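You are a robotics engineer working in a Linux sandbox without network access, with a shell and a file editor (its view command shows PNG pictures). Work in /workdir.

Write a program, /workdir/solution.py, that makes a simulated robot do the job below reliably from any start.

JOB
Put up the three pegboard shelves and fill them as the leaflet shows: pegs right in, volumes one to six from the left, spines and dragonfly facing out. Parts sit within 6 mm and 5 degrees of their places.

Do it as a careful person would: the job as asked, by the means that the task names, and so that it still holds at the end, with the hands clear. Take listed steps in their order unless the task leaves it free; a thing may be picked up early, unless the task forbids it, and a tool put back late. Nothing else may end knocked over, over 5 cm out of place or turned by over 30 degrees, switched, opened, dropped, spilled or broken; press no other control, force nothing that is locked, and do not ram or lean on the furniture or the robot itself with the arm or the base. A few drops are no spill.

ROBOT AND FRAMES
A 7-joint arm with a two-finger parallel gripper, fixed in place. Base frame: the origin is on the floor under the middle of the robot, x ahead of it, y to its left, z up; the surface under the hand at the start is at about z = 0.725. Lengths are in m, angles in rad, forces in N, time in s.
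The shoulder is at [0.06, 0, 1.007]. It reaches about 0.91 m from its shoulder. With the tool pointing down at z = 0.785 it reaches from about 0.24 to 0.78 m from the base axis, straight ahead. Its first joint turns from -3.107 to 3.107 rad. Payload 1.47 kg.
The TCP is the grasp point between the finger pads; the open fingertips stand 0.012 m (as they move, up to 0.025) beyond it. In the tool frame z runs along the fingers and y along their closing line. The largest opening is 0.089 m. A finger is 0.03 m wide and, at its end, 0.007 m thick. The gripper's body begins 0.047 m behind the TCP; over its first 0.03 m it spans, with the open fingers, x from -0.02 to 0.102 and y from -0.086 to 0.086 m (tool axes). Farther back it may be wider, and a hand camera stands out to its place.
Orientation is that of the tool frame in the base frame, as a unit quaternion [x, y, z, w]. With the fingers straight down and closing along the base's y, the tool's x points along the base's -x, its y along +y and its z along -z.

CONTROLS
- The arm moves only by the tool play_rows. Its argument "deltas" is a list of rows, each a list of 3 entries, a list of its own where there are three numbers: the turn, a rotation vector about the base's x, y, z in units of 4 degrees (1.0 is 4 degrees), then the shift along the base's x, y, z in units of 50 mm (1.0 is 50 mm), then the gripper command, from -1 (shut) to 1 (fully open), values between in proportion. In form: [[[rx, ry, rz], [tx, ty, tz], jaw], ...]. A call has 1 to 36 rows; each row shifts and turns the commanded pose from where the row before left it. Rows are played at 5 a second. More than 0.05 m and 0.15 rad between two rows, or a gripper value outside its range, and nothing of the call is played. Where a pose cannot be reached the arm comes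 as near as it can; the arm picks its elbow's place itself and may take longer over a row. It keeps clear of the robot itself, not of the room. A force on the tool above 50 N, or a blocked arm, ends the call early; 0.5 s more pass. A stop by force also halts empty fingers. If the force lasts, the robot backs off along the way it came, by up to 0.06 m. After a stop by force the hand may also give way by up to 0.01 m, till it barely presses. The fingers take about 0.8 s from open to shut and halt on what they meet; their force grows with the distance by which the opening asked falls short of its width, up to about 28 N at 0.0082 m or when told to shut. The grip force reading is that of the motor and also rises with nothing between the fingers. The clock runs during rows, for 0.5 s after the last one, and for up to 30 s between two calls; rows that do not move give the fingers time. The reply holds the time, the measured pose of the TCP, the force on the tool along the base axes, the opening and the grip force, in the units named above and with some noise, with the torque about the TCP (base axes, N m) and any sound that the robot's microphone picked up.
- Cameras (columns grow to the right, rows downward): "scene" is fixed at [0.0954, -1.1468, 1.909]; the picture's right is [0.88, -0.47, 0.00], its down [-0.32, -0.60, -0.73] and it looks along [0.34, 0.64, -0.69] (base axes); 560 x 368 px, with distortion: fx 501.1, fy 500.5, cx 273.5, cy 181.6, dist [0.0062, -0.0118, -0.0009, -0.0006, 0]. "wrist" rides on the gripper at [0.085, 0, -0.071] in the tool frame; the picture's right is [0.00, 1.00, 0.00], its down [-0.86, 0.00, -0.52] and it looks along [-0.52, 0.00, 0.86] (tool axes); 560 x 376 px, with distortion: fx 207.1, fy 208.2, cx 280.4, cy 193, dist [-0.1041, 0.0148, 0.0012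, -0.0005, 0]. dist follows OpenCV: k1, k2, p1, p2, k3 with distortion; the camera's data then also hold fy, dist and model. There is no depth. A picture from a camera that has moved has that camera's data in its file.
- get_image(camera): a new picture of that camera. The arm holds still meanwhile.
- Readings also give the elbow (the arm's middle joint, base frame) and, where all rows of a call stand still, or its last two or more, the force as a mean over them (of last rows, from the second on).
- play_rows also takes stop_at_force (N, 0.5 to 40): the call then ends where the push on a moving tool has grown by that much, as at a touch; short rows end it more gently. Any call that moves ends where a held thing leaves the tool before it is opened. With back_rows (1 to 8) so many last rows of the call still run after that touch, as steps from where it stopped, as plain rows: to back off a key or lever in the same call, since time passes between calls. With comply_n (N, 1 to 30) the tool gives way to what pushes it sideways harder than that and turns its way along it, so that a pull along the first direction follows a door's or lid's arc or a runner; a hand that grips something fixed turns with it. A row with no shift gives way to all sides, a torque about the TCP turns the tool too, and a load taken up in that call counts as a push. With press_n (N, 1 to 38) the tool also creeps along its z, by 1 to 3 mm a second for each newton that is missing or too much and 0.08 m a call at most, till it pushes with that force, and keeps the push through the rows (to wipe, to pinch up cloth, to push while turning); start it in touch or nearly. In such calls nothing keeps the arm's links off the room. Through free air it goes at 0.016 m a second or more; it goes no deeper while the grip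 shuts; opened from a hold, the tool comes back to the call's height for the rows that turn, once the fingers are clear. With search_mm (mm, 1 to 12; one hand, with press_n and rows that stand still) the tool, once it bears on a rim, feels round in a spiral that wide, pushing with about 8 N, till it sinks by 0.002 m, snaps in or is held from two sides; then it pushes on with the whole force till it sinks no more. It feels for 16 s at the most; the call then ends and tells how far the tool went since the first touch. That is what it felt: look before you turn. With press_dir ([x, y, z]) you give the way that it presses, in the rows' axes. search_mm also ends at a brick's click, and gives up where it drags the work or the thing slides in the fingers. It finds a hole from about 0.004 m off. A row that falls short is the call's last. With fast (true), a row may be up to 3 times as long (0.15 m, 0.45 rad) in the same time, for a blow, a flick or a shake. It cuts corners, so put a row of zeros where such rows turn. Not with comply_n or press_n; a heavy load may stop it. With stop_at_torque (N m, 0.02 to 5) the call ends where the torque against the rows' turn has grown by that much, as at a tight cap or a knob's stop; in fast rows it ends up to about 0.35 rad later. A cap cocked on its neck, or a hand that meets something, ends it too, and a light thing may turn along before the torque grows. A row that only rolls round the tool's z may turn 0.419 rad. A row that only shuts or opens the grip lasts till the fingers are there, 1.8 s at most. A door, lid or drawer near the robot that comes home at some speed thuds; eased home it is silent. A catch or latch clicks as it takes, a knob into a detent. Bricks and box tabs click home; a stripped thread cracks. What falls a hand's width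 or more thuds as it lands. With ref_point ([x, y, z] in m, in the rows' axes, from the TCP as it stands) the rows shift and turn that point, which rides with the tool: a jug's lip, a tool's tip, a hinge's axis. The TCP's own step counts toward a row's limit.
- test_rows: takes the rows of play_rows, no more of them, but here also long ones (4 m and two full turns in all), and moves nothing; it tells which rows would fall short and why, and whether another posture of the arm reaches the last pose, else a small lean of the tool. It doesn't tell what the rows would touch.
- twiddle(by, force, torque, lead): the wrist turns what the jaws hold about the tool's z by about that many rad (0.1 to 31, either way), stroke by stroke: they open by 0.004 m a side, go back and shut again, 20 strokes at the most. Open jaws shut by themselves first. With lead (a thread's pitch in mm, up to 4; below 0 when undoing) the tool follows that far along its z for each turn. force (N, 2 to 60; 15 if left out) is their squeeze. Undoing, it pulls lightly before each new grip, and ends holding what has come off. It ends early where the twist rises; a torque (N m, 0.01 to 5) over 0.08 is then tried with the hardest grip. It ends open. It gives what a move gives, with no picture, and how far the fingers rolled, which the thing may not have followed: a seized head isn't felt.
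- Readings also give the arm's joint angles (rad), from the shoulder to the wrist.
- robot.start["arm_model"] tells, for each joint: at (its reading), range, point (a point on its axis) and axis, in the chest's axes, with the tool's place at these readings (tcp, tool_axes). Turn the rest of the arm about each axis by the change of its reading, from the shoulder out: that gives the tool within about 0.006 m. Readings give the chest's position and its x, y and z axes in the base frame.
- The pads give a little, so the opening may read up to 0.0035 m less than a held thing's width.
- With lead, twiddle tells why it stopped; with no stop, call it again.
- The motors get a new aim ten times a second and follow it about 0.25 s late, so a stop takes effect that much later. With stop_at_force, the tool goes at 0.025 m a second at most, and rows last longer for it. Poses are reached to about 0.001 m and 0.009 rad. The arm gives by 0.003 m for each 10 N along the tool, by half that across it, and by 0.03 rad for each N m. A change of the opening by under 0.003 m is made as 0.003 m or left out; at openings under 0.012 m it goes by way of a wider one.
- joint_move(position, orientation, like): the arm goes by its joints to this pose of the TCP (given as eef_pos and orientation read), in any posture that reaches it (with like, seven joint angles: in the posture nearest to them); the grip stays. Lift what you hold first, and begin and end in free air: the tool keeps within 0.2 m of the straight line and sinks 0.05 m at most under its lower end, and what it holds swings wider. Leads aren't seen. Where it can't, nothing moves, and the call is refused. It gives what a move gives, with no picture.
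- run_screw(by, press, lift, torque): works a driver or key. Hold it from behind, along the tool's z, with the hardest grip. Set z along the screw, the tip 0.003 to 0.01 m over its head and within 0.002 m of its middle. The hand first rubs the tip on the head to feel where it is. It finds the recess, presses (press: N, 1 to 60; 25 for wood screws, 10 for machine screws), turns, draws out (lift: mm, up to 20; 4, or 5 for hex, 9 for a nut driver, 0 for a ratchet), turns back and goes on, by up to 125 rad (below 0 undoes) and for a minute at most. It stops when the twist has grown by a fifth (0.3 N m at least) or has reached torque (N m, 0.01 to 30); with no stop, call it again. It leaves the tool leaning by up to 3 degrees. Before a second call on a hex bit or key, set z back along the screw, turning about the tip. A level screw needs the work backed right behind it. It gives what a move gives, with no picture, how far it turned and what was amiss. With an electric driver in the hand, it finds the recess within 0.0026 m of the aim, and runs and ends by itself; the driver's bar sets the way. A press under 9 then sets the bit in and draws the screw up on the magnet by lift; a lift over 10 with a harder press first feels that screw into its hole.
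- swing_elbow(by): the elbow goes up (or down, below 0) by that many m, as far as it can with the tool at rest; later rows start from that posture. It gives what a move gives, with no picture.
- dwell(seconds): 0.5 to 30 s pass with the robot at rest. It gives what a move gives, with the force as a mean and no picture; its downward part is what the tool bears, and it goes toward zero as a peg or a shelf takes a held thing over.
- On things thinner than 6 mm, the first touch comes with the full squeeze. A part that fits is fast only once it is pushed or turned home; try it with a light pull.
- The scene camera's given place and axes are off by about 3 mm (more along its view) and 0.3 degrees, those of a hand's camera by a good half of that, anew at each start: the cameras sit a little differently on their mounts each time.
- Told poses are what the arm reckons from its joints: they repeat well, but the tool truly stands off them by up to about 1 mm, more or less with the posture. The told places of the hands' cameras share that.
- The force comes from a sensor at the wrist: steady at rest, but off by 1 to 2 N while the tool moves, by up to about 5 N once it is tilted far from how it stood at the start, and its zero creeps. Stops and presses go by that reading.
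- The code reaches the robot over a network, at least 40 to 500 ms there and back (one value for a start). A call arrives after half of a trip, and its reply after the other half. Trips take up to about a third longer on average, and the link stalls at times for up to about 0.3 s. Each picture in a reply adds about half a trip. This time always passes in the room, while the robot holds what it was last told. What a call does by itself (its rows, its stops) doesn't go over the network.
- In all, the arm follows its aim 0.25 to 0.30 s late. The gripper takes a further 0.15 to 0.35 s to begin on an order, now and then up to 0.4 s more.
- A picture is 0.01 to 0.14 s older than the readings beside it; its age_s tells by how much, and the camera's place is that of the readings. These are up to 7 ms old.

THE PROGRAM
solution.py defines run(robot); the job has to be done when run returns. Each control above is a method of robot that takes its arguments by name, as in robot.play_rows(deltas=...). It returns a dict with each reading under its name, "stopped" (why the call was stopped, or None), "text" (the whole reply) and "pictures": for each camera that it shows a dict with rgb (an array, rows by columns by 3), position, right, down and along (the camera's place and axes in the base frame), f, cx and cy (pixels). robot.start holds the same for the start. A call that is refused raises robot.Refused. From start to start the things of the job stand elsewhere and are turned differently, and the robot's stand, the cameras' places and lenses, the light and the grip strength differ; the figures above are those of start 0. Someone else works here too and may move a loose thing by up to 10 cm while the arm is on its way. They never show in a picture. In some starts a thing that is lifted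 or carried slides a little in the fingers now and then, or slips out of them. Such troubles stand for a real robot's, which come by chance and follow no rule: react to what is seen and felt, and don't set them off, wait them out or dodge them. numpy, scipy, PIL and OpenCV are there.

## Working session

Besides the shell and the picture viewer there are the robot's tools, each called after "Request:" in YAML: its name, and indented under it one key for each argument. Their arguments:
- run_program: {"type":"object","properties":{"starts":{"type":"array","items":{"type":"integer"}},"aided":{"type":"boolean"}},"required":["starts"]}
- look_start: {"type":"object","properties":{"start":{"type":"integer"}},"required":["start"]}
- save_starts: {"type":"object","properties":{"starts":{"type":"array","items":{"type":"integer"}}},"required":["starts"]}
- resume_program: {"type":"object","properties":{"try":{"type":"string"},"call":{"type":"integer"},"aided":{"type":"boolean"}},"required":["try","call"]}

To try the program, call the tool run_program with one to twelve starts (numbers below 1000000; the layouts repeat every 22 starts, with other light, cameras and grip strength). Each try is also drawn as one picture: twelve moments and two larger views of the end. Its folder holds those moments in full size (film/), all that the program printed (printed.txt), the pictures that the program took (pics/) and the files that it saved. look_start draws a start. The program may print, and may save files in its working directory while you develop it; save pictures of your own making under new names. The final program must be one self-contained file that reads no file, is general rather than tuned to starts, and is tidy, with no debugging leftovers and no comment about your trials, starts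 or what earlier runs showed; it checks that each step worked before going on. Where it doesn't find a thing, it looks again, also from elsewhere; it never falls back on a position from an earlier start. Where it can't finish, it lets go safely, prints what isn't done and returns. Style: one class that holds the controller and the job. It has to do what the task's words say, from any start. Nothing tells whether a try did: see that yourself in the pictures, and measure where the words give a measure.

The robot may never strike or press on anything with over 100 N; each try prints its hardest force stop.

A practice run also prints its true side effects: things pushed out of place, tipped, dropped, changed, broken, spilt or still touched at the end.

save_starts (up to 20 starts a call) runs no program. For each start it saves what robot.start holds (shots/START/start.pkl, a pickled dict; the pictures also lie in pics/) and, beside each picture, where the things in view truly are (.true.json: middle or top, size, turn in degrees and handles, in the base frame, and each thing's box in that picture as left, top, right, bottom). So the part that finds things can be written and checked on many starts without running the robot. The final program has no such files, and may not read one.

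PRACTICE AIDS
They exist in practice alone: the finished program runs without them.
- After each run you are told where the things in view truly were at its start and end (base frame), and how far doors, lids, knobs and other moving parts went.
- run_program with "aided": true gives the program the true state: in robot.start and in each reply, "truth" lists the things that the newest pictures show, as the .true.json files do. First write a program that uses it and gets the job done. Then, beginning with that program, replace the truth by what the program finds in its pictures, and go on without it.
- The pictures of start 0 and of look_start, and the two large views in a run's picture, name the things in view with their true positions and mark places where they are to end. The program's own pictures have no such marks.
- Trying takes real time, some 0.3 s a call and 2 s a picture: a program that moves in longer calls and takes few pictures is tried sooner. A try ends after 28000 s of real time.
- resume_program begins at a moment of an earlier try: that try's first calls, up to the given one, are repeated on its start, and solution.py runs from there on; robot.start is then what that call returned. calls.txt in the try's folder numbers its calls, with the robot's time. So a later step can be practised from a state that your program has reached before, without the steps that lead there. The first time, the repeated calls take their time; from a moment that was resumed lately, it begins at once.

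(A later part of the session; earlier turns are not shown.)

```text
truly, at the end (base frame, m): oak peg middle [0.55, 0.058, 0.746], turned -90.0 degrees; oak peg middle [0.55, 0.012, 0.746], turned -90.0 degrees; short walnut board middle [0.54, -0.275, 0.783], turned 0.0 degrees; oak peg middle [0.55, -0.038, 0.746], turned -90.0 degrees; oak peg middle [0.55, -0.088, 0.746], turned -90.0 degrees; long walnut board middle [0.66, -0.38, 0.783], turned -90.0 degrees; oak peg middle [0.55, -0.138, 0.746], turned -90.0 degrees; oak peg middle [0.55, -0.192, 0.746], turned -90.0 degrees; short walnut board middle [0.54, -0.345, 0.783], turned 0.0 degrees; blue pocket volume middle [0.717, 0.213, 0.79], turned -109.0 degrees; green pocket volume middle [0.516, 0.333, 0.79], turned -103.0 degrees; red pocket volume middle [0.691, 0.116, 0.79], turned -91.0 degrees; cream pocket volume middle [0.595, 0.252, 0.79], turned -108.0 degrees; teal pocket volume middle [0.527, 0.141, 0.79], turned -91.0 degrees; brown pocket volume middle [0.675, 0.349, 0.79], turned -126.0 degrees; small black bookend middle [0.505, 0.211, 0.765], turned 94.0 degrees
go [0.62  0.029 1.039] -> [0.6201 0.0288 1.0392] rot err 0.34 [1.428, -0.593, -1.353, 2.255, -0.979, 0.365, -0.962] [0.1, 0.2, -0.1] 7.5
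go [ 0.639 -0.05   1.021] -> [ 0.6385 -0.0507  1.0214] rot err 0.25 [1.588, -0.096, -1.726, 2.454, -0.197, -0.367, 0.035] [0.0, 0.2, -0.6] 10.7
go [ 0.62  -0.129  1.039] -> [ 0.6213 -0.1292  1.0396] rot err 0.23 [2.512, 0.094, -2.738, 2.297, 0.012, 0.148, 1.435] [0.0, -0.3, -0.9] 14.2
go [ 0.673 -0.38   1.01 ] -> [ 0.6732 -0.3802  1.0098] rot err 0.33 [2.19, -0.672, -2.627, 1.192, -0.08, 0.974, -0.565] [0.1, 0.2, -0.7] 17.3
go [ 0.503 -0.38   1.01 ] -> [ 0.5018 -0.3803  1.0087] rot err 0.26 [1.733, -0.175, -2.498, 1.869, 0.276, 0.84, -0.942] [-0.2, -0.4, -0.3] 19.0
go [ 0.333 -0.38   1.01 ] -> [ 0.3333 -0.3797  1.0102] rot err 0.36 [1.511, 0.206, -2.653, 2.19, 0.583, 1.014, -1.428] [-0.1, -0.3, -0.5] 20.5
go [ 0.333 -0.15   1.01 ] -> [ 0.3324 -0.1501  1.0098] rot err 0.24 [1.744, 1.051, -2.635, 2.686, 0.852, 1.306, -1.258] [0.0, -0.3, -0.5] 22.3
go [ 0.503 -0.15   1.01 ] -> [ 0.5031 -0.1502  1.01  ] rot err 0.59 [1.529, 0.651, -2.115, 2.297, 0.967, 1.028, -1.042] [0.0, -0.1, -0.6] 23.8
go [ 0.673 -0.15   1.01 ] -> [ 0.6734 -0.1496  1.0098] rot err 0.45 [0.784, 0.616, -1.333, 1.724, 0.944, 0.981, -0.822] [0.4, 0.1, -0.4] 25.5
go [0.673 0.08  1.01 ] -> [0.6726 0.0793 1.0103] rot err 0.13 [1.311, 0.712, -1.475, 1.791, 0.899, 0.932, -0.405] [-0.3, -0.3, -0.9] 27.2
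go [0.503 0.08  1.01 ] -> [0.5028 0.08   1.0093] rot err 0.21 [2.103, 0.853, -2.107, 2.382, 0.923, 0.955, -0.471] [0.0, 0.0, -0.4] 28.7
go [0.333 0.08  1.01 ] -> [0.3331 0.0803 1.0094] rot err 0.21 [2.07, 1.792, -2.484, 2.723, 1.08, 1.777, -0.66] [-0.2, -0.3, -0.7] 30.7
go [0.333 0.28  1.01 ] -> [0.3329 0.28   1.0092] rot err 0.57 [2.079, 1.998, -2.421, 2.349, 1.367, 2.037, -0.152] [-0.3, 0.3, -0.4] 32.2
go [0.503 0.28  1.01 ] -> [0.5033 0.28   1.0103] rot err 0.5 [1.798, 1.644, -2.14, 2.026, 1.485, 1.695, -0.229] [-0.3, 0.3, -0.5] 33.9
go [0.673 0.28  1.01 ] -> [0.6726 0.28   1.0104] rot err 0.26 [1.3, 1.485, -2.005, 1.445, 1.611, 1.583, -0.155] [-0.5, 0.2, -0.2] 35.4

start 6: the program ran to its end; ended at 49 s after 32 calls; force stops 0; side effects: none; picture: runs/008_start6/film.png
truly, at the start (base frame, m): oak peg middle [0.55, 0.058, 0.746], turned -90.0 degrees; oak peg middle [0.55, 0.012, 0.746], turned -90.0 degrees; short walnut board middle [0.54, -0.275, 0.783], turned 0.0 degrees; oak peg middle [0.55, -0.038, 0.746], turned -90.0 degrees; oak peg middle [0.55, -0.088, 0.746], turned -90.0 degrees; long walnut board middle [0.66, -0.38, 0.783], turned -90.0 degrees; oak peg middle [0.55, -0.138, 0.746], turned -90.0 degrees; oak peg middle [0.55, -0.192, 0.746], turned -90.0 degrees; short walnut board middle [0.54, -0.345, 0.783], turned 0.0 degrees; blue pocket volume middle [0.625, 0.219, 0.79], turned -92.0 degrees; green pocket volume middle [0.698, 0.403, 0.79], turned -79.0 degrees; red pocket volume middle [0.622, 0.116, 0.79], turned -85.0 degrees; cream pocket volume middle [0.73, 0.216, 0.79], turned -120.0 degrees; teal pocket volume middle [0.617, 0.17, 0.79], turned -84.0 degrees; brown pocket volume middle [0.602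, 0.295, 0.79], turned -77.0 degrees; small black bookend middle [0.361, 0.209, 0.765], turned 38.0 degrees
truly, at the end (base frame, m): oak peg middle [0.55, 0.058, 0.746], turned -90.0 degrees; oak peg middle [0.55, 0.012, 0.746], turned -90.0 degrees; short walnut board middle [0.54, -0.275, 0.783], turned 0.0 degrees; oak peg middle [0.55, -0.038, 0.746], turned -90.0 degrees; oak peg middle [0.55, -0.088, 0.746], turned -90.0 degrees; long walnut board middle [0.66, -0.38, 0.783], turned -90.0 degrees; oak peg middle [0.55, -0.138, 0.746], turned -90.0 degrees; oak peg middle [0.55, -0.192, 0.746], turned -90.0 degrees; short walnut board middle [0.54, -0.345, 0.783], turned 0.0 degrees; blue pocket volume middle [0.625, 0.219, 0.79], turned -92.0 degrees; green pocket volume middle [0.698, 0.403, 0.79], turned -79.0 degrees; red pocket volume middle [0.622, 0.116, 0.79], turned -85.0 degrees; cream pocket volume middle [0.73, 0.216, 0.79], turned -120.0 degrees; teal pocket volume middle [0.617, 0.17, 0.79], turned -84.0 degrees; brown pocket volume middle [0.602, 0.295, 0.79], turned -77.0 degrees; small black bookend middle [0.361, 0.209, 0.765], turned 38.0 degrees
go [0.62  0.029 1.039] -> [0.6201 0.0285 1.0394] rot err 0.13 [1.422, -0.581, -1.347, 2.255, -0.977, 0.365, -0.956] [0.1, -0.1, -0.6] 8.4
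go [ 0.639 -0.05   1.021] -> [ 0.6386 -0.0489  1.0215] rot err 0.25 [1.6, -0.101, -1.735, 2.454, -0.192, -0.372, 0.023] [0.3, -0.9, -0.4] 12.1
go [ 0.62  -0.129  1.039] -> [ 0.6213 -0.1294  1.0399] rot err 0.24 [2.424, 0.099, -2.648, 2.299, 0.061, 0.145, 1.4] [0.4, -0.8, -0.4] 16.2
go [ 0.673 -0.38   1.01 ] -> [ 0.6728 -0.3801  1.0096] rot err 0.31 [2.166, -0.681, -2.581, 1.194, -0.129, 0.976, -0.539] [0.0, -0.1, -0.1] 20.0
go [ 0.503 -0.38   1.01 ] -> [ 0.5037 -0.38    1.0097] rot err 0.34 [1.726, -0.171, -2.489, 1.873, 0.276, 0.831, -0.939] [-0.2, -0.2, -0.3] 22.9
go [ 0.333 -0.38   1.01 ] -> [ 0.3324 -0.3808  1.009 ] rot err 0.36 [1.487, 0.202, -2.632, 2.187, 0.586, 1.019, -1.424] [-0.2, -0.2, -0.1] 25.9
go [ 0.333 -0.15   1.01 ] -> [ 0.3322 -0.1496  1.0086] rot err 0.35 [1.751, 1.056, -2.635, 2.693, 0.852, 1.299, -1.26] [-0.2, 0.1, -0.5] 28.3
go [ 0.503 -0.15   1.01 ] -> [ 0.5027 -0.15    1.0112] rot err 0.42 [1.539, 0.649, -2.124, 2.3, 0.963, 1.023, -1.044] [0.0, -0.4, -0.4] 31.2
go [ 0.673 -0.15   1.01 ] -> [ 0.6723 -0.1501  1.0094] rot err 0.36 [0.768, 0.607, -1.316, 1.719, 0.937, 0.988, -0.819] [0.1, -0.1, -0.3] 33.5
go [0.673 0.08  1.01 ] -> [0.6727 0.0796 1.0098] rot err 0.37 [1.311, 0.7, -1.464, 1.794, 0.883, 0.92, -0.394] [0.1, -0.3, -0.4] 36.1
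go [0.503 0.08  1.01 ] -> [0.505  0.0803 1.0095] rot err 0.12 [2.101, 0.84, -2.101, 2.374, 0.913, 0.949, -0.459] [0.0, -0.3, -0.5] 39.1
go [0.333 0.08  1.01 ] -> [0.3325 0.0805 1.01  ] rot err 0.24 [2.066, 1.794, -2.487, 2.721, 1.079, 1.782, -0.661] [0.1, -0.2, -0.3] 41.8
go [0.333 0.28  1.01 ] -> [0.3336 0.2802 1.0097] rot err 0.39 [2.096, 1.981, -2.405, 2.351, 1.36, 2.014, -0.157] [0.1, -0.3, -0.4] 43.9
go [0.503 0.28  1.01 ] -> [0.5023 0.2791 1.0101] rot err 0.37 [1.812, 1.625, -2.128, 2.028, 1.468, 1.674, -0.225] [0.2, -0.1, -0.4] 46.0
go [0.673 0.28  1.01 ] -> [0.6738 0.2803 1.0096] rot err 0.24 [1.309, 1.475, -1.988, 1.443, 1.592, 1.56, -0.154] [-0.3, -0.3, -0.4] 48.3

start 7: the program ran to its end; ended at 52 s after 32 calls; force stops 0; side effects: none; picture: runs/008_start7/film.png
truly, at the start (base frame, m): oak peg middle [0.55, 0.158, 0.746], turned -90.0 degrees; oak peg middle [0.55, 0.112, 0.746], turned -90.0 degrees; short walnut board middle [0.54, -0.175, 0.783], turned 0.0 degrees; oak peg middle [0.55, 0.062, 0.746], turned -90.0 degrees; oak peg middle [0.55, 0.012, 0.746], turned -90.0 degrees; long walnut board middle [0.66, -0.28, 0.783], turned -90.0 degrees; oak peg middle [0.55, -0.038, 0.746], turned -90.0 degrees; oak peg middle [0.55, -0.092, 0.746], turned -90.0 degrees; short walnut board middle [0.54, -0.245, 0.783], turned 0.0 degrees; blue pocket volume middle [0.746, 0.316, 0.79], turned -111.0 degrees; green pocket volume middle [0.743, 0.449, 0.79], turned -107.0 degrees; red pocket volume middle [0.637, 0.205, 0.79], turned -79.0 degrees; cream pocket volume middle [0.628, 0.337, 0.79], turned -110.0 degrees; teal pocket volume middle [0.614, 0.274, 0.79], turned -87.0 degrees; brown pocket volume middle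 [0.609, 0.447, 0.79], turned -107.0 degrees; small black bookend middle [0.511, 0.262, 0.765], turned 40.0 degrees
truly, at the end (base frame, m): oak peg middle [0.55, 0.158, 0.746], turned -90.0 degrees; oak peg middle [0.55, 0.112, 0.746], turned -90.0 degrees; short walnut board middle [0.54, -0.175, 0.783], turned 0.0 degrees; oak peg middle [0.55, 0.062, 0.746], turned -90.0 degrees; oak peg middle [0.55, 0.012, 0.746], turned -90.0 degrees; long walnut board middle [0.66, -0.28, 0.783], turned -90.0 degrees; oak peg middle [0.55, -0.038, 0.746], turned -90.0 degrees; oak peg middle [0.55, -0.092, 0.746], turned -90.0 degrees; short walnut board middle [0.54, -0.245, 0.783], turned 0.0 degrees; blue pocket volume middle [0.746, 0.316, 0.79], turned -111.0 degrees; green pocket volume middle [0.743, 0.449, 0.79], turned -107.0 degrees; red pocket volume middle [0.637, 0.205, 0.79], turned -79.0 degrees; cream pocket volume middle [0.628, 0.337, 0.79], turned -110.0 degrees; teal pocket volume middle [0.614, 0.274, 0.79], turned -87.0 degrees; brown pocket volume middle [0.609, 0.447, 0.79], turned -107.0 degrees; small black bookend middle [0.511, 0.262, 0.765], turned 40.0 degrees
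go [0.62  0.129 1.039] -> [0.6201 0.1296 1.04  ] rot err 0.36 [1.447, -0.244, -1.241, 2.262, -0.677, 0.209, -0.934] [0.3, -0.1, 0.7] 8.2
go [0.639 0.05  1.021] -> [0.639  0.0505 1.0196] rot err 0.67 [0.44, 0.03, -0.22, 2.428, 0.49, -0.389, -0.333] [0.3, 0.3, 0.6] 12.5
go [ 0.62  -0.029  1.039] -> [ 0.6198 -0.0291  1.0395] rot err 0.07 [0.243, 0.157, -0.14, 1.733, 2.672, -0.557, -1.059] [0.1, 0.2, 0.4] 16.4
go [ 0.673 -0.28   1.01 ] -> [ 0.6607 -0.2287  1.015 ] rot err 19.65 [-0.632, 1.059, 1.112, 0.459, 2.311, -1.328, -3.018] [0.9, 0.0, 0.7] 20.1
go [ 0.503 -0.28   1.01 ] -> [ 0.5041 -0.2788  1.0105] rot err 0.17 [-1.487, 0.976, 1.682, 1.489, 2.126, -1.278, -3.058] [1.0, 0.0, 0.5] 23.5
go [ 0.333 -0.28   1.01 ] -> [ 0.3328 -0.2794  1.0094] rot err 0.37 [-2.138, 1.114, 2.065, 2.046, 2.168, -1.312, -3.054] [0.3, 0.9, 0.6] 25.8
go [ 0.333 -0.05   1.01 ] -> [ 0.3335 -0.0522  1.0109] rot err 0.26 [-2.171, 0.85, 2.536, 2.461, 2.428, -1.094, -2.459] [0.6, -0.3, 0.1] 29.1
go [ 0.503 -0.05   1.01 ] -> [ 0.5022 -0.0488  1.0083] rot err 0.26 [-1.468, 0.473, 1.745, 1.92, 2.445, -0.948, -2.635] [0.5, 0.4, 0.7] 32.4
go [ 0.673 -0.05   1.01 ] -> [ 0.6727 -0.0501  1.0105] rot err 0.26 [-0.506, 0.949, 1.234, 0.894, 2.114, -1.314, -2.803] [0.3, 0.4, -0.2] 35.0
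go [0.673 0.18  1.01 ] -> [0.6717 0.151  1.0088] rot err 0.13 [0.106, 1.08, 1.19, 0.469, 1.895, -1.471, -2.602] [0.1, 0.0, 0.2] 37.6
go [0.503 0.18  1.01 ] -> [0.5029 0.1795 1.0098] rot err 0.24 [-0.506, 0.433, 1.363, 1.763, 2.299, -1.08, -2.03] [0.2, 0.2, 0.6] 40.4
go [0.333 0.18  1.01 ] -> [0.3328 0.1792 1.0096] rot err 0.29 [-1.255, 0.44, 2.398, 2.281, 2.367, -1.131, -1.651] [-0.2, 0.2, 0.5] 42.9
go [0.333 0.38  1.01 ] -> [0.3333 0.3797 1.0106] rot err 0.13 [-1.421, -0.387, 2.403, 1.543, 3.007, -1.084, -2.042] [0.4, -0.1, 0.5] 46.2
go [0.503 0.38  1.01 ] -> [0.5021 0.3812 1.0111] rot err 0.37 [-2.149, -0.773, 2.8, 0.829, 3.067, -1.255, -2.346] [0.5, 0.2, 0.6] 49.3
go [0.673 0.38  1.01 ] -> [0.5258 0.381  1.0102] rot err 0.36 [-2.278, -1.009, 2.862, 0.393, 3.079, -1.438, -2.393] [0.7, 0.3, -0.3] 51.1

start 8: the program ran to its end; ended at 49 s after 32 calls; force stops 0; side effects: none; picture: runs/008_start8/film.png
truly, at the start (base frame, m): oak peg middle [0.55, 0.058, 0.746], turned -90.0 degrees; oak peg middle [0.55, 0.012, 0.746], turned -90.0 degrees; short walnut board middle [0.54, -0.275, 0.783], turned 0.0 degrees; oak peg middle [0.55, -0.038, 0.746], turned -90.0 degrees; oak peg middle [0.55, -0.088, 0.746], turned -90.0 degrees; long walnut board middle [0.66, -0.38, 0.783], turned -90.0 degrees; oak peg middle [0.55, -0.138, 0.746], turned -90.0 degrees; oak peg middle [0.55, -0.192, 0.746], turned -90.0 degrees; short walnut board middle [0.54, -0.345, 0.783], turned 0.0 degrees; blue pocket volume middle [0.521, 0.117, 0.79], turned -82.0 degrees; green pocket volume middle [0.734, 0.393, 0.79], turned -64.0 degrees; red pocket volume middle [0.638, 0.113, 0.79], turned -90.0 degrees; cream pocket volume middle [0.693, 0.254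, 0.79], turned -120.0 degrees; teal pocket volume middle [0.658, 0.177, 0.79], turned -64.0 degrees; brown pocket volume middle [0.601, 0.319, 0.79], turned -89.0 degrees; small black bookend middle [0.391, 0.37, 0.765], turned 102.0 degrees
truly, at the end (base frame, m): oak peg middle [0.55, 0.058, 0.746], turned -90.0 degrees; oak peg middle [0.55, 0.012, 0.746], turned -90.0 degrees; short walnut board middle [0.54, -0.275, 0.783], turned 0.0 degrees; oak peg middle [0.55, -0.038, 0.746], turned -90.0 degrees; oak peg middle [0.55, -0.088, 0.746], turned -90.0 degrees; long walnut board middle [0.66, -0.38, 0.783], turned -90.0 degrees; oak peg middle [0.55, -0.138, 0.746], turned -90.0 degrees; oak peg middle [0.55, -0.192, 0.746], turned -90.0 degrees; short walnut board middle [0.54, -0.345, 0.783], turned 0.0 degrees; blue pocket volume middle [0.521, 0.117, 0.79], turned -82.0 degrees; green pocket volume middle [0.734, 0.393, 0.79], turned -64.0 degrees; red pocket volume middle [0.638, 0.113, 0.79], turned -90.0 degrees; cream pocket volume middle [0.693, 0.254, 0.79], turned -120.0 degrees; teal pocket volume middle [0.658, 0.177, 0.79], turned -64.0 degrees; brown pocket volume middle [0.601, 0.319, 0.79], turned -89.0 degrees; small black bookend middle [0.391, 0.37, 0.765], turned 102.0 degrees
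go [0.62  0.029 1.039] -> [0.6196 0.0301 1.0391] rot err 0.34 [1.426, -0.583, -1.349, 2.257, -0.965, 0.361, -0.965] [-0.8, -0.7, 0.2] 7.0
go [ 0.639 -0.05   1.021] -> [ 0.6389 -0.0502  1.0216] rot err 0.47 [1.578, -0.094, -1.716, 2.45, -0.197, -0.358, 0.031] [-0.4, -0.6, 1.5] 10.9
go [ 0.62  -0.129  1.039] -> [ 0.6202 -0.1297  1.0398] rot err 0.42 [2.379, 0.105, -2.604, 2.304, 0.054, 0.141, 1.41] [-0.7, -1.0, 0.1] 15.0
go [ 0.673 -0.38   1.01 ] -> [ 0.6725 -0.3807  1.0096] rot err 0.36 [2.171, -0.679, -2.597, 1.192, -0.108, 0.976, -0.553] [-0.2, -0.7, 0.7] 18.8
go [ 0.503 -0.38   1.01 ] -> [ 0.5041 -0.3795  1.0102] rot err 0.23 [1.77, -0.168, -2.532, 1.868, 0.276, 0.836, -0.937] [-0.2, -0.5, 0.3] 21.9
go [ 0.333 -0.38   1.01 ] -> [ 0.3321 -0.3802  1.0082] rot err 0.17 [1.466, 0.202, -2.613, 2.187, 0.592, 1.025, -1.433] [-0.2, -0.3, 0.4] 25.1
go [ 0.333 -0.15   1.01 ] -> [ 0.3325 -0.1499  1.0097] rot err 0.12 [1.752, 1.047, -2.639, 2.688, 0.848, 1.3, -1.255] [-0.6, -0.7, 0.3] 27.7
go [ 0.503 -0.15   1.01 ] -> [ 0.503  -0.1505  1.0103] rot err 0.13 [1.539, 0.653, -2.119, 2.302, 0.963, 1.016, -1.042] [-0.3, -0.2, 0.2] 30.7
go [ 0.673 -0.15   1.01 ] -> [ 0.6726 -0.1501  1.0098] rot err 0.17 [0.777, 0.611, -1.325, 1.719, 0.935, 0.986, -0.815] [0.0, -0.5, 0.0] 33.1
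go [0.673 0.08  1.01 ] -> [0.6731 0.0803 1.0099] rot err 0.23 [1.307, 0.7, -1.463, 1.789, 0.885, 0.925, -0.4] [-0.2, -0.2, 0.4] 36.3
go [0.503 0.08  1.01 ] -> [0.5034 0.0796 1.0098] rot err 0.31 [2.11, 0.84, -2.11, 2.382, 0.916, 0.948, -0.468] [-0.4, -0.7, 0.3] 38.6
go [0.333 0.08  1.01 ] -> [0.334  0.0804 1.0098] rot err 0.54 [2.059, 1.796, -2.487, 2.723, 1.087, 1.785, -0.668] [-0.4, -0.6, 0.4] 41.2
go [0.333 0.28  1.01 ] -> [0.3318 0.2803 1.0097] rot err 0.7 [2.096, 1.983, -2.41, 2.349, 1.353, 2.021, -0.148] [-0.4, -0.3, 0.1] 43.4
go [0.503 0.28  1.01 ] -> [0.5036 0.2796 1.0096] rot err 0.65 [1.805, 1.627, -2.129, 2.026, 1.475, 1.679, -0.229] [0.1, 0.0, 0.4] 45.9
go [0.673 0.28  1.01 ] -> [0.6725 0.2811 1.0101] rot err 0.24 [1.309, 1.477, -1.991, 1.442, 1.59, 1.566, -0.148] [-0.9, 0.1, 0.1] 48.1

start 9: the program ran to its end; ended at 39 s after 32 calls; force stops 0; side effects: none; picture: runs/008_start9/film.png
truly, at the start (base frame, m): oak peg middle [0.55, 0.158, 0.746], turned -90.0 degrees; oak peg middle [0.55, 0.112, 0.746], turned -90.0 degrees; short walnut board middle [0.54, -0.175, 0.783], turned 0.0 degrees; oak peg middle [0.55, 0.062, 0.746], turned -90.0 degrees; oak peg middle [0.55, 0.012, 0.746], turned -90.0 degrees; long walnut board middle [0.66, -0.28, 0.783], turned -90.0 degrees; oak peg middle [0.55, -0.038, 0.746], turned -90.0 degrees; oak peg middle [0.55, -0.092, 0.746], turned -90.0 degrees; short walnut board middle [0.54, -0.245, 0.783], turned 0.0 degrees; blue pocket volume middle [0.618, 0.322, 0.79], turned -93.0 degrees; green pocket volume middle [0.49, 0.424, 0.79], turned -94.0 degrees; red pocket volume middle [0.662, 0.218, 0.79], turned -98.0 degrees; cream pocket volume middle [0.516, 0.242, 0.79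], turned -124.0 degrees; teal pocket volume middle [0.625, 0.268, 0.79], turned -95.0 degrees; brown pocket volume middle [0.621, 0.408, 0.79], turned -63.0 degrees; small black bookend middle [0.758, 0.324, 0.765], turned -77.0 degrees
truly, at the end (base frame, m): oak peg middle [0.55, 0.158, 0.746], turned -90.0 degrees; oak peg middle [0.55, 0.112, 0.746], turned -90.0 degrees; short walnut board middle [0.54, -0.175, 0.783], turned 0.0 degrees; oak peg middle [0.55, 0.062, 0.746], turned -90.0 degrees; oak peg middle [0.55, 0.012, 0.746], turned -90.0 degrees; long walnut board middle [0.66, -0.28, 0.783], turned -90.0 degrees; oak peg middle [0.55, -0.038, 0.746], turned -90.0 degrees; oak peg middle [0.55, -0.092, 0.746], turned -90.0 degrees; short walnut board middle [0.54, -0.245, 0.783], turned 0.0 degrees; blue pocket volume middle [0.618, 0.322, 0.79], turned -93.0 degrees; green pocket volume middle [0.49, 0.424, 0.79], turned -94.0 degrees; red pocket volume middle [0.662, 0.218, 0.79], turned -98.0 degrees; cream pocket volume middle [0.516, 0.242, 0.79], turned -124.0 degrees; teal pocket volume middle [0.625, 0.268, 0.79], turned -95.0 degrees; brown pocket volume middle [0.621, 0.408, 0.79], turned -63.0 degrees; small black bookend middle [0.758, 0.324, 0.765], turned -77.0 degrees
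go [0.62  0.129 1.039] -> [0.6195 0.129  1.0393] rot err 0.32 [1.484, -0.271, -1.274, 2.257, -0.714, 0.227, -0.908] [-0.2, 0.7, 0.3] 7.5
go [0.639 0.05  1.021] -> [0.6384 0.0508 1.0209] rot err 0.26 [0.415, 0.03, -0.182, 2.423, 0.538, -0.396, -0.384] [-0.6, 1.4, -0.1] 11.3
go [ 0.62  -0.029  1.039] -> [ 0.6211 -0.0286  1.0393] rot err 0.16 [0.209, 0.159, -0.105, 1.73, 2.669, -0.555, -1.056] [-0.5, 1.2, -0.5] 14.6
go [ 0.673 -0.28   1.01 ] -> [ 0.6604 -0.2288  1.0141] rot err 19.9 [-0.602, 1.07, 1.061, 0.4, 2.354, -1.34, -3.044] [-0.1, 0.8, -0.1] 17.9
go [ 0.503 -0.28   1.01 ] -> [ 0.5031 -0.28    1.0093] rot err 0.29 [-1.501, 0.983, 1.693, 1.503, 2.119, -1.269, -3.056] [-0.4, 0.3, 0.0] 20.0
go [ 0.333 -0.28   1.01 ] -> [ 0.3327 -0.2792  1.0106] rot err 0.32 [-2.14, 1.114, 2.066, 2.04, 2.175, -1.312, -3.06] [-0.1, 0.7, 0.2] 21.6
go [ 0.333 -0.05   1.01 ] -> [ 0.3325 -0.0498  1.0081] rot err 0.31 [-2.175, 0.838, 2.545, 2.468, 2.431, -1.086, -2.452] [-0.5, 0.9, 0.1] 23.4
go [ 0.503 -0.05   1.01 ] -> [ 0.5047 -0.0504  1.011 ] rot err 0.46 [-1.443, 0.476, 1.716, 1.892, 2.461, -0.962, -2.656] [0.1, 0.7, 0.2] 25.2
go [ 0.673 -0.05   1.01 ] -> [ 0.6718 -0.0508  1.0097] rot err 0.31 [-0.508, 0.948, 1.227, 0.895, 2.121, -1.312, -2.806] [-0.4, 0.6, 0.3] 26.9
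go [0.673 0.18  1.01 ] -> [0.6725 0.157  1.0091] rot err 0.69 [0.115, 1.103, 1.295, 0.464, 1.782, -1.491, -2.587] [-0.2, 0.4, 0.1] 29.1
go [0.503 0.18  1.01 ] -> [0.5022 0.1803 1.0098] rot err 0.29 [-0.387, 0.318, 1.147, 1.742, 2.457, -1.004, -2.15] [-0.2, 0.6, 0.2] 31.3
go [0.333 0.18  1.01 ] -> [0.3336 0.1788 1.01  ] rot err 0.21 [0.056, -0.353, 0.611, 2.199, 3.061, -0.892, -2.429] [-0.2, 0.2, 0.0] 33.1
go [0.333 0.38  1.01 ] -> [0.3335 0.3798 1.0102] rot err 0.26 [0.506, 0.428, 0.927, 1.611, 2.334, -1.274, -1.515] [-0.1, 0.4, 0.0] 35.8
go [0.503 0.38  1.01 ] -> [0.5028 0.3791 1.009 ] rot err 0.49 [0.52, 0.845, 0.859, 0.92, 2.136, -1.424, -1.948] [0.1, 0.0, -0.1] 37.5
go [0.673 0.38  1.01 ] -> [0.5331 0.3779 1.0089] rot err 0.24 [0.548, 1.068, 1.204, 0.6, 1.758, -1.588, -2.073] [0.0, 0.5, 0.0] 39.2

start 10: the program ran to its end; ended at 43 s after 32 calls; force stops 0; side effects: none; picture: runs/008_start10/film.png
truly, at the start (base frame, m): oak peg middle [0.55, 0.058, 0.746], turned -90.0 degrees; oak peg middle [0.55, 0.012, 0.746], turned -90.0 degrees; short walnut board middle [0.54, -0.275, 0.783], turned 0.0 degrees; oak peg middle [0.55, -0.038, 0.746], turned -90.0 degrees; oak peg middle [0.55, -0.088, 0.746], turned -90.0 degrees; long walnut board middle [0.66, -0.38, 0.783], turned -90.0 degrees; oak peg middle [0.55, -0.138, 0.746], turned -90.0 degrees; oak peg middle [0.55, -0.192, 0.746], turned -90.0 degrees; short walnut board middle [0.54, -0.345, 0.783], turned 0.0 degrees; blue pocket volume middle [0.549, 0.2, 0.79], turned -89.0 degrees; green pocket volume middle [0.755, 0.313, 0.79], turned -105.0 degrees; red pocket volume middle [0.753, 0.152, 0.79], turned -73.0 degrees; cream pocket volume middle [0.665, 0.216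, 0.79], turned -83.0 degrees; teal pocket volume middle [0.551, 0.142, 0.79], turned -107.0 degrees; brown pocket volume middle [0.647, 0.291, 0.79], turned -97.0 degrees; small black bookend middle [0.33, 0.329, 0.765], turned 144.0 degrees
truly, at the end (base frame, m): oak peg middle [0.55, 0.058, 0.746], turned -90.0 degrees; oak peg middle [0.55, 0.012, 0.746], turned -90.0 degrees; short walnut board middle [0.54, -0.275, 0.783], turned 0.0 degrees; oak peg middle [0.55, -0.038, 0.746], turned -90.0 degrees; oak peg middle [0.55, -0.088, 0.746], turned -90.0 degrees; long walnut board middle [0.66, -0.38, 0.783], turned -90.0 degrees; oak peg middle [0.55, -0.138, 0.746], turned -90.0 degrees; oak peg middle [0.55, -0.192, 0.746], turned -90.0 degrees; short walnut board middle [0.54, -0.345, 0.783], turned 0.0 degrees; blue pocket volume middle [0.549, 0.2, 0.79], turned -89.0 degrees; green pocket volume middle [0.755, 0.313, 0.79], turned -105.0 degrees; red pocket volume middle [0.753, 0.152, 0.79], turned -73.0 degrees; cream pocket volume middle [0.665, 0.216, 0.79], turned -83.0 degrees; teal pocket volume middle [0.551, 0.142, 0.79], turned -107.0 degrees; brown pocket volume middle [0.647, 0.291, 0.79], turned -97.0 degrees; small black bookend middle [0.33, 0.329, 0.765], turned 144.0 degrees
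go [0.62  0.029 1.039] -> [0.6202 0.029  1.0389] rot err 0.2 [1.426, -0.586, -1.353, 2.257, -0.991, 0.36, -0.951] [0.2, -0.3, -0.3] 6.5
go [ 0.639 -0.05   1.021] -> [ 0.6389 -0.0507  1.0211] rot err 0.44 [1.607, -0.091, -1.745, 2.452, -0.19, -0.367, 0.035] [0.7, -0.8, -0.5] 10.1
go [ 0.62  -0.129  1.039] -> [ 0.6203 -0.1292  1.0399] rot err 0.19 [2.423, 0.103, -2.646, 2.3, 0.073, 0.148, 1.386] [0.3, -0.6, -0.2] 14.0
go [ 0.673 -0.38   1.01 ] -> [ 0.6722 -0.3805  1.0096] rot err 0.64 [2.185, -0.668, -2.625, 1.201, -0.079, 0.967, -0.571] [0.0, -0.3, 0.0] 17.6
go [ 0.503 -0.38   1.01 ] -> [ 0.5027 -0.3789  1.0085] rot err 0.33 [1.726, -0.169, -2.487, 1.878, 0.269, 0.827, -0.93] [0.1, -0.9, -0.3] 19.5
go [ 0.333 -0.38   1.01 ] -> [ 0.3337 -0.3807  1.0101] rot err 0.24 [1.501, 0.199, -2.644, 2.183, 0.586, 1.019, -1.429] [0.1, -0.6, -0.1] 21.5
go [ 0.333 -0.15   1.01 ] -> [ 0.3329 -0.1507  1.0098] rot err 0.12 [1.728, 1.054, -2.628, 2.684, 0.86, 1.314, -1.269] [0.0, -0.5, -0.3] 23.8
go [ 0.503 -0.15   1.01 ] -> [ 0.5027 -0.1503  1.0104] rot err 0.43 [1.513, 0.672, -2.108, 2.295, 0.977, 1.042, -1.049] [0.1, -0.5, -0.2] 26.6
go [ 0.673 -0.15   1.01 ] -> [ 0.6733 -0.1501  1.009 ] rot err 0.24 [0.78, 0.635, -1.346, 1.717, 0.972, 1.004, -0.831] [0.0, -0.1, -0.4] 28.7
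go [0.673 0.08  1.01 ] -> [0.6725 0.0804 1.0098] rot err 0.24 [1.316, 0.73, -1.491, 1.794, 0.93, 0.944, -0.422] [0.1, -0.3, -0.5] 31.1
go [0.503 0.08  1.01 ] -> [0.504  0.0806 1.0091] rot err 0.17 [2.084, 0.866, -2.096, 2.374, 0.934, 0.972, -0.475] [-0.1, -0.5, -0.2] 33.8
go [0.333 0.08  1.01 ] -> [0.3329 0.0797 1.0101] rot err 0.34 [2.061, 1.799, -2.487, 2.721, 1.08, 1.785, -0.665] [-0.1, -0.4, -0.1] 36.2
go [0.333 0.28  1.01 ] -> [0.3331 0.2803 1.0097] rot err 0.33 [2.098, 1.981, -2.407, 2.353, 1.36, 2.016, -0.157] [0.1, -0.5, -0.3] 38.5
go [0.503 0.28  1.01 ] -> [0.5027 0.2794 1.0105] rot err 0.37 [1.808, 1.628, -2.129, 2.028, 1.471, 1.676, -0.225] [0.1, -0.6, 0.0] 40.7
go [0.673 0.28  1.01 ] -> [0.6732 0.2806 1.0096] rot err 0.23 [1.304, 1.475, -1.991, 1.436, 1.59, 1.569, -0.148] [-0.1, -0.2, 0.0] 42.6

start 11: the program ran to its end; ended at 41 s after 32 calls; force stops 0; side effects: none; picture: runs/008_start11/film.png
truly, at the start (base frame, m): oak peg middle [0.55, 0.058, 0.746], turned -90.0 degrees; oak peg middle [0.55, 0.012, 0.746], turned -90.0 degrees; short walnut board middle [0.54, -0.275, 0.783], turned 0.0 degrees; oak peg middle [0.55, -0.038, 0.746], turned -90.0 degrees; oak peg middle [0.55, -0.088, 0.746], turned -90.0 degrees; long walnut board middle [0.66, -0.38, 0.783], turned -90.0 degrees; oak peg middle [0.55, -0.138, 0.746], turned -90.0 degrees; oak peg middle [0.55, -0.192, 0.746], turned -90.0 degrees; short walnut board middle [0.54, -0.345, 0.783], turned 0.0 degrees; blue pocket volume middle [0.664, 0.217, 0.79], turned -93.0 degrees; green pocket volume middle [0.733, 0.399, 0.79], turned -75.0 degrees; red pocket volume middle [0.649, 0.113, 0.79], turned -93.0 degrees; cream pocket volume middle [0.524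, 0.252, 0.79], turned -101.0 degrees; teal pocket volume middle [0.632, 0.16, 0.79], turned -95.0 degrees; brown pocket volume middle [0.764, 0.26, 0.79], turned -90.0 degrees; small black bookend middle [0.512, 0.401, 0.765], turned 78.0 degrees
truly, at the end (base frame, m): oak peg middle [0.55, 0.058, 0.746], turned -90.0 degrees; oak peg middle [0.55, 0.012, 0.746], turned -90.0 degrees; short walnut board middle [0.54, -0.275, 0.783], turned 0.0 degrees; oak peg middle [0.55, -0.038, 0.746], turned -90.0 degrees; oak peg middle [0.55, -0.088, 0.746], turned -90.0 degrees; long walnut board middle [0.66, -0.38, 0.783], turned -90.0 degrees; oak peg middle [0.55, -0.138, 0.746], turned -90.0 degrees; oak peg middle [0.55, -0.192, 0.746], turned -90.0 degrees; short walnut board middle [0.54, -0.345, 0.783], turned 0.0 degrees; blue pocket volume middle [0.664, 0.217, 0.79], turned -93.0 degrees; green pocket volume middle [0.733, 0.399, 0.79], turned -75.0 degrees; red pocket volume middle [0.649, 0.113, 0.79], turned -93.0 degrees; cream pocket volume middle [0.524, 0.252, 0.79], turned -101.0 degrees; teal pocket volume middle [0.632, 0.16, 0.79], turned -95.0 degrees; brown pocket volume middle [0.764, 0.26, 0.79], turned -90.0 degrees; small black bookend middle [0.512, 0.401, 0.765], turned 78.0 degrees
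go [0.62  0.029 1.039] -> [0.6197 0.0303 1.0387] rot err 0.23 [1.426, -0.581, -1.349, 2.257, -0.976, 0.363, -0.955] [0.2, 0.7, 0.2] 7.5
go [ 0.639 -0.05   1.021] -> [ 0.6383 -0.0509  1.0213] rot err 0.19 [1.588, -0.096, -1.73, 2.452, -0.206, -0.367, 0.037] [0.0, 0.2, 0.0] 10.9
go [ 0.62  -0.129  1.039] -> [ 0.6213 -0.1277  1.039 ] rot err 0.27 [2.395, 0.099, -2.615, 2.3, 0.066, 0.145, 1.398] [0.2, 0.2, -0.1] 14.4
go [ 0.673 -0.38   1.01 ] -> [ 0.6729 -0.3807  1.0107] rot err 0.34 [2.161, -0.677, -2.581, 1.199, -0.117, 0.967, -0.546] [0.5, 0.2, 0.2] 17.6
go [ 0.503 -0.38   1.01 ] -> [ 0.5036 -0.3793  1.0096] rot err 0.31 [1.686, -0.18, -2.44, 1.871, 0.248, 0.833, -0.918] [-0.2, 0.0, 0.1] 20.0
go [ 0.333 -0.38   1.01 ] -> [ 0.3323 -0.3797  1.0093] rot err 0.31 [1.487, 0.202, -2.635, 2.187, 0.593, 1.026, -1.433] [0.2, 0.4, 0.1] 21.6
go [ 0.333 -0.15   1.01 ] -> [ 0.3325 -0.1508  1.0102] rot err 0.18 [1.751, 1.045, -2.641, 2.686, 0.848, 1.3, -1.262] [0.0, -0.1, 0.2] 23.4
go [ 0.503 -0.15   1.01 ] -> [ 0.5021 -0.1505  1.0094] rot err 0.18 [1.536, 0.653, -2.117, 2.302, 0.962, 1.019, -1.04] [0.0, 0.3, 0.1] 25.8
go [ 0.673 -0.15   1.01 ] -> [ 0.6731 -0.1497  1.0104] rot err 0.12 [0.775, 0.606, -1.321, 1.721, 0.934, 0.983, -0.813] [0.2, 0.1, 0.1] 27.6
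go [0.673 0.08  1.01 ] -> [0.6737 0.0791 1.0095] rot err 0.04 [1.302, 0.695, -1.457, 1.791, 0.885, 0.922, -0.4] [-0.1, 0.0, 0.4] 30.1
go [0.503 0.08  1.01 ] -> [0.5031 0.0797 1.0101] rot err 0.18 [2.11, 0.84, -2.11, 2.379, 0.909, 0.951, -0.461] [0.1, 0.1, 0.1] 32.5
go [0.333 0.08  1.01 ] -> [0.3331 0.0812 1.0093] rot err 0.59 [2.07, 1.801, -2.484, 2.724, 1.086, 1.78, -0.663] [-0.2, 0.1, 0.1] 34.5
go [0.333 0.28  1.01 ] -> [0.3334 0.2799 1.0097] rot err 0.46 [2.101, 1.976, -2.402, 2.351, 1.354, 2.011, -0.155] [0.0, 0.2, 0.2] 36.2
go [0.503 0.28  1.01 ] -> [0.5015 0.2796 1.0102] rot err 0.04 [1.817, 1.627, -2.128, 2.032, 1.464, 1.669, -0.222] [0.0, 0.0, 0.0] 38.7
go [0.673 0.28  1.01 ] -> [0.6737 0.2814 1.0097] rot err 0.12 [1.306, 1.468, -1.984, 1.433, 1.585, 1.564, -0.147] [-0.1, 0.0, 0.0] 41.1
```

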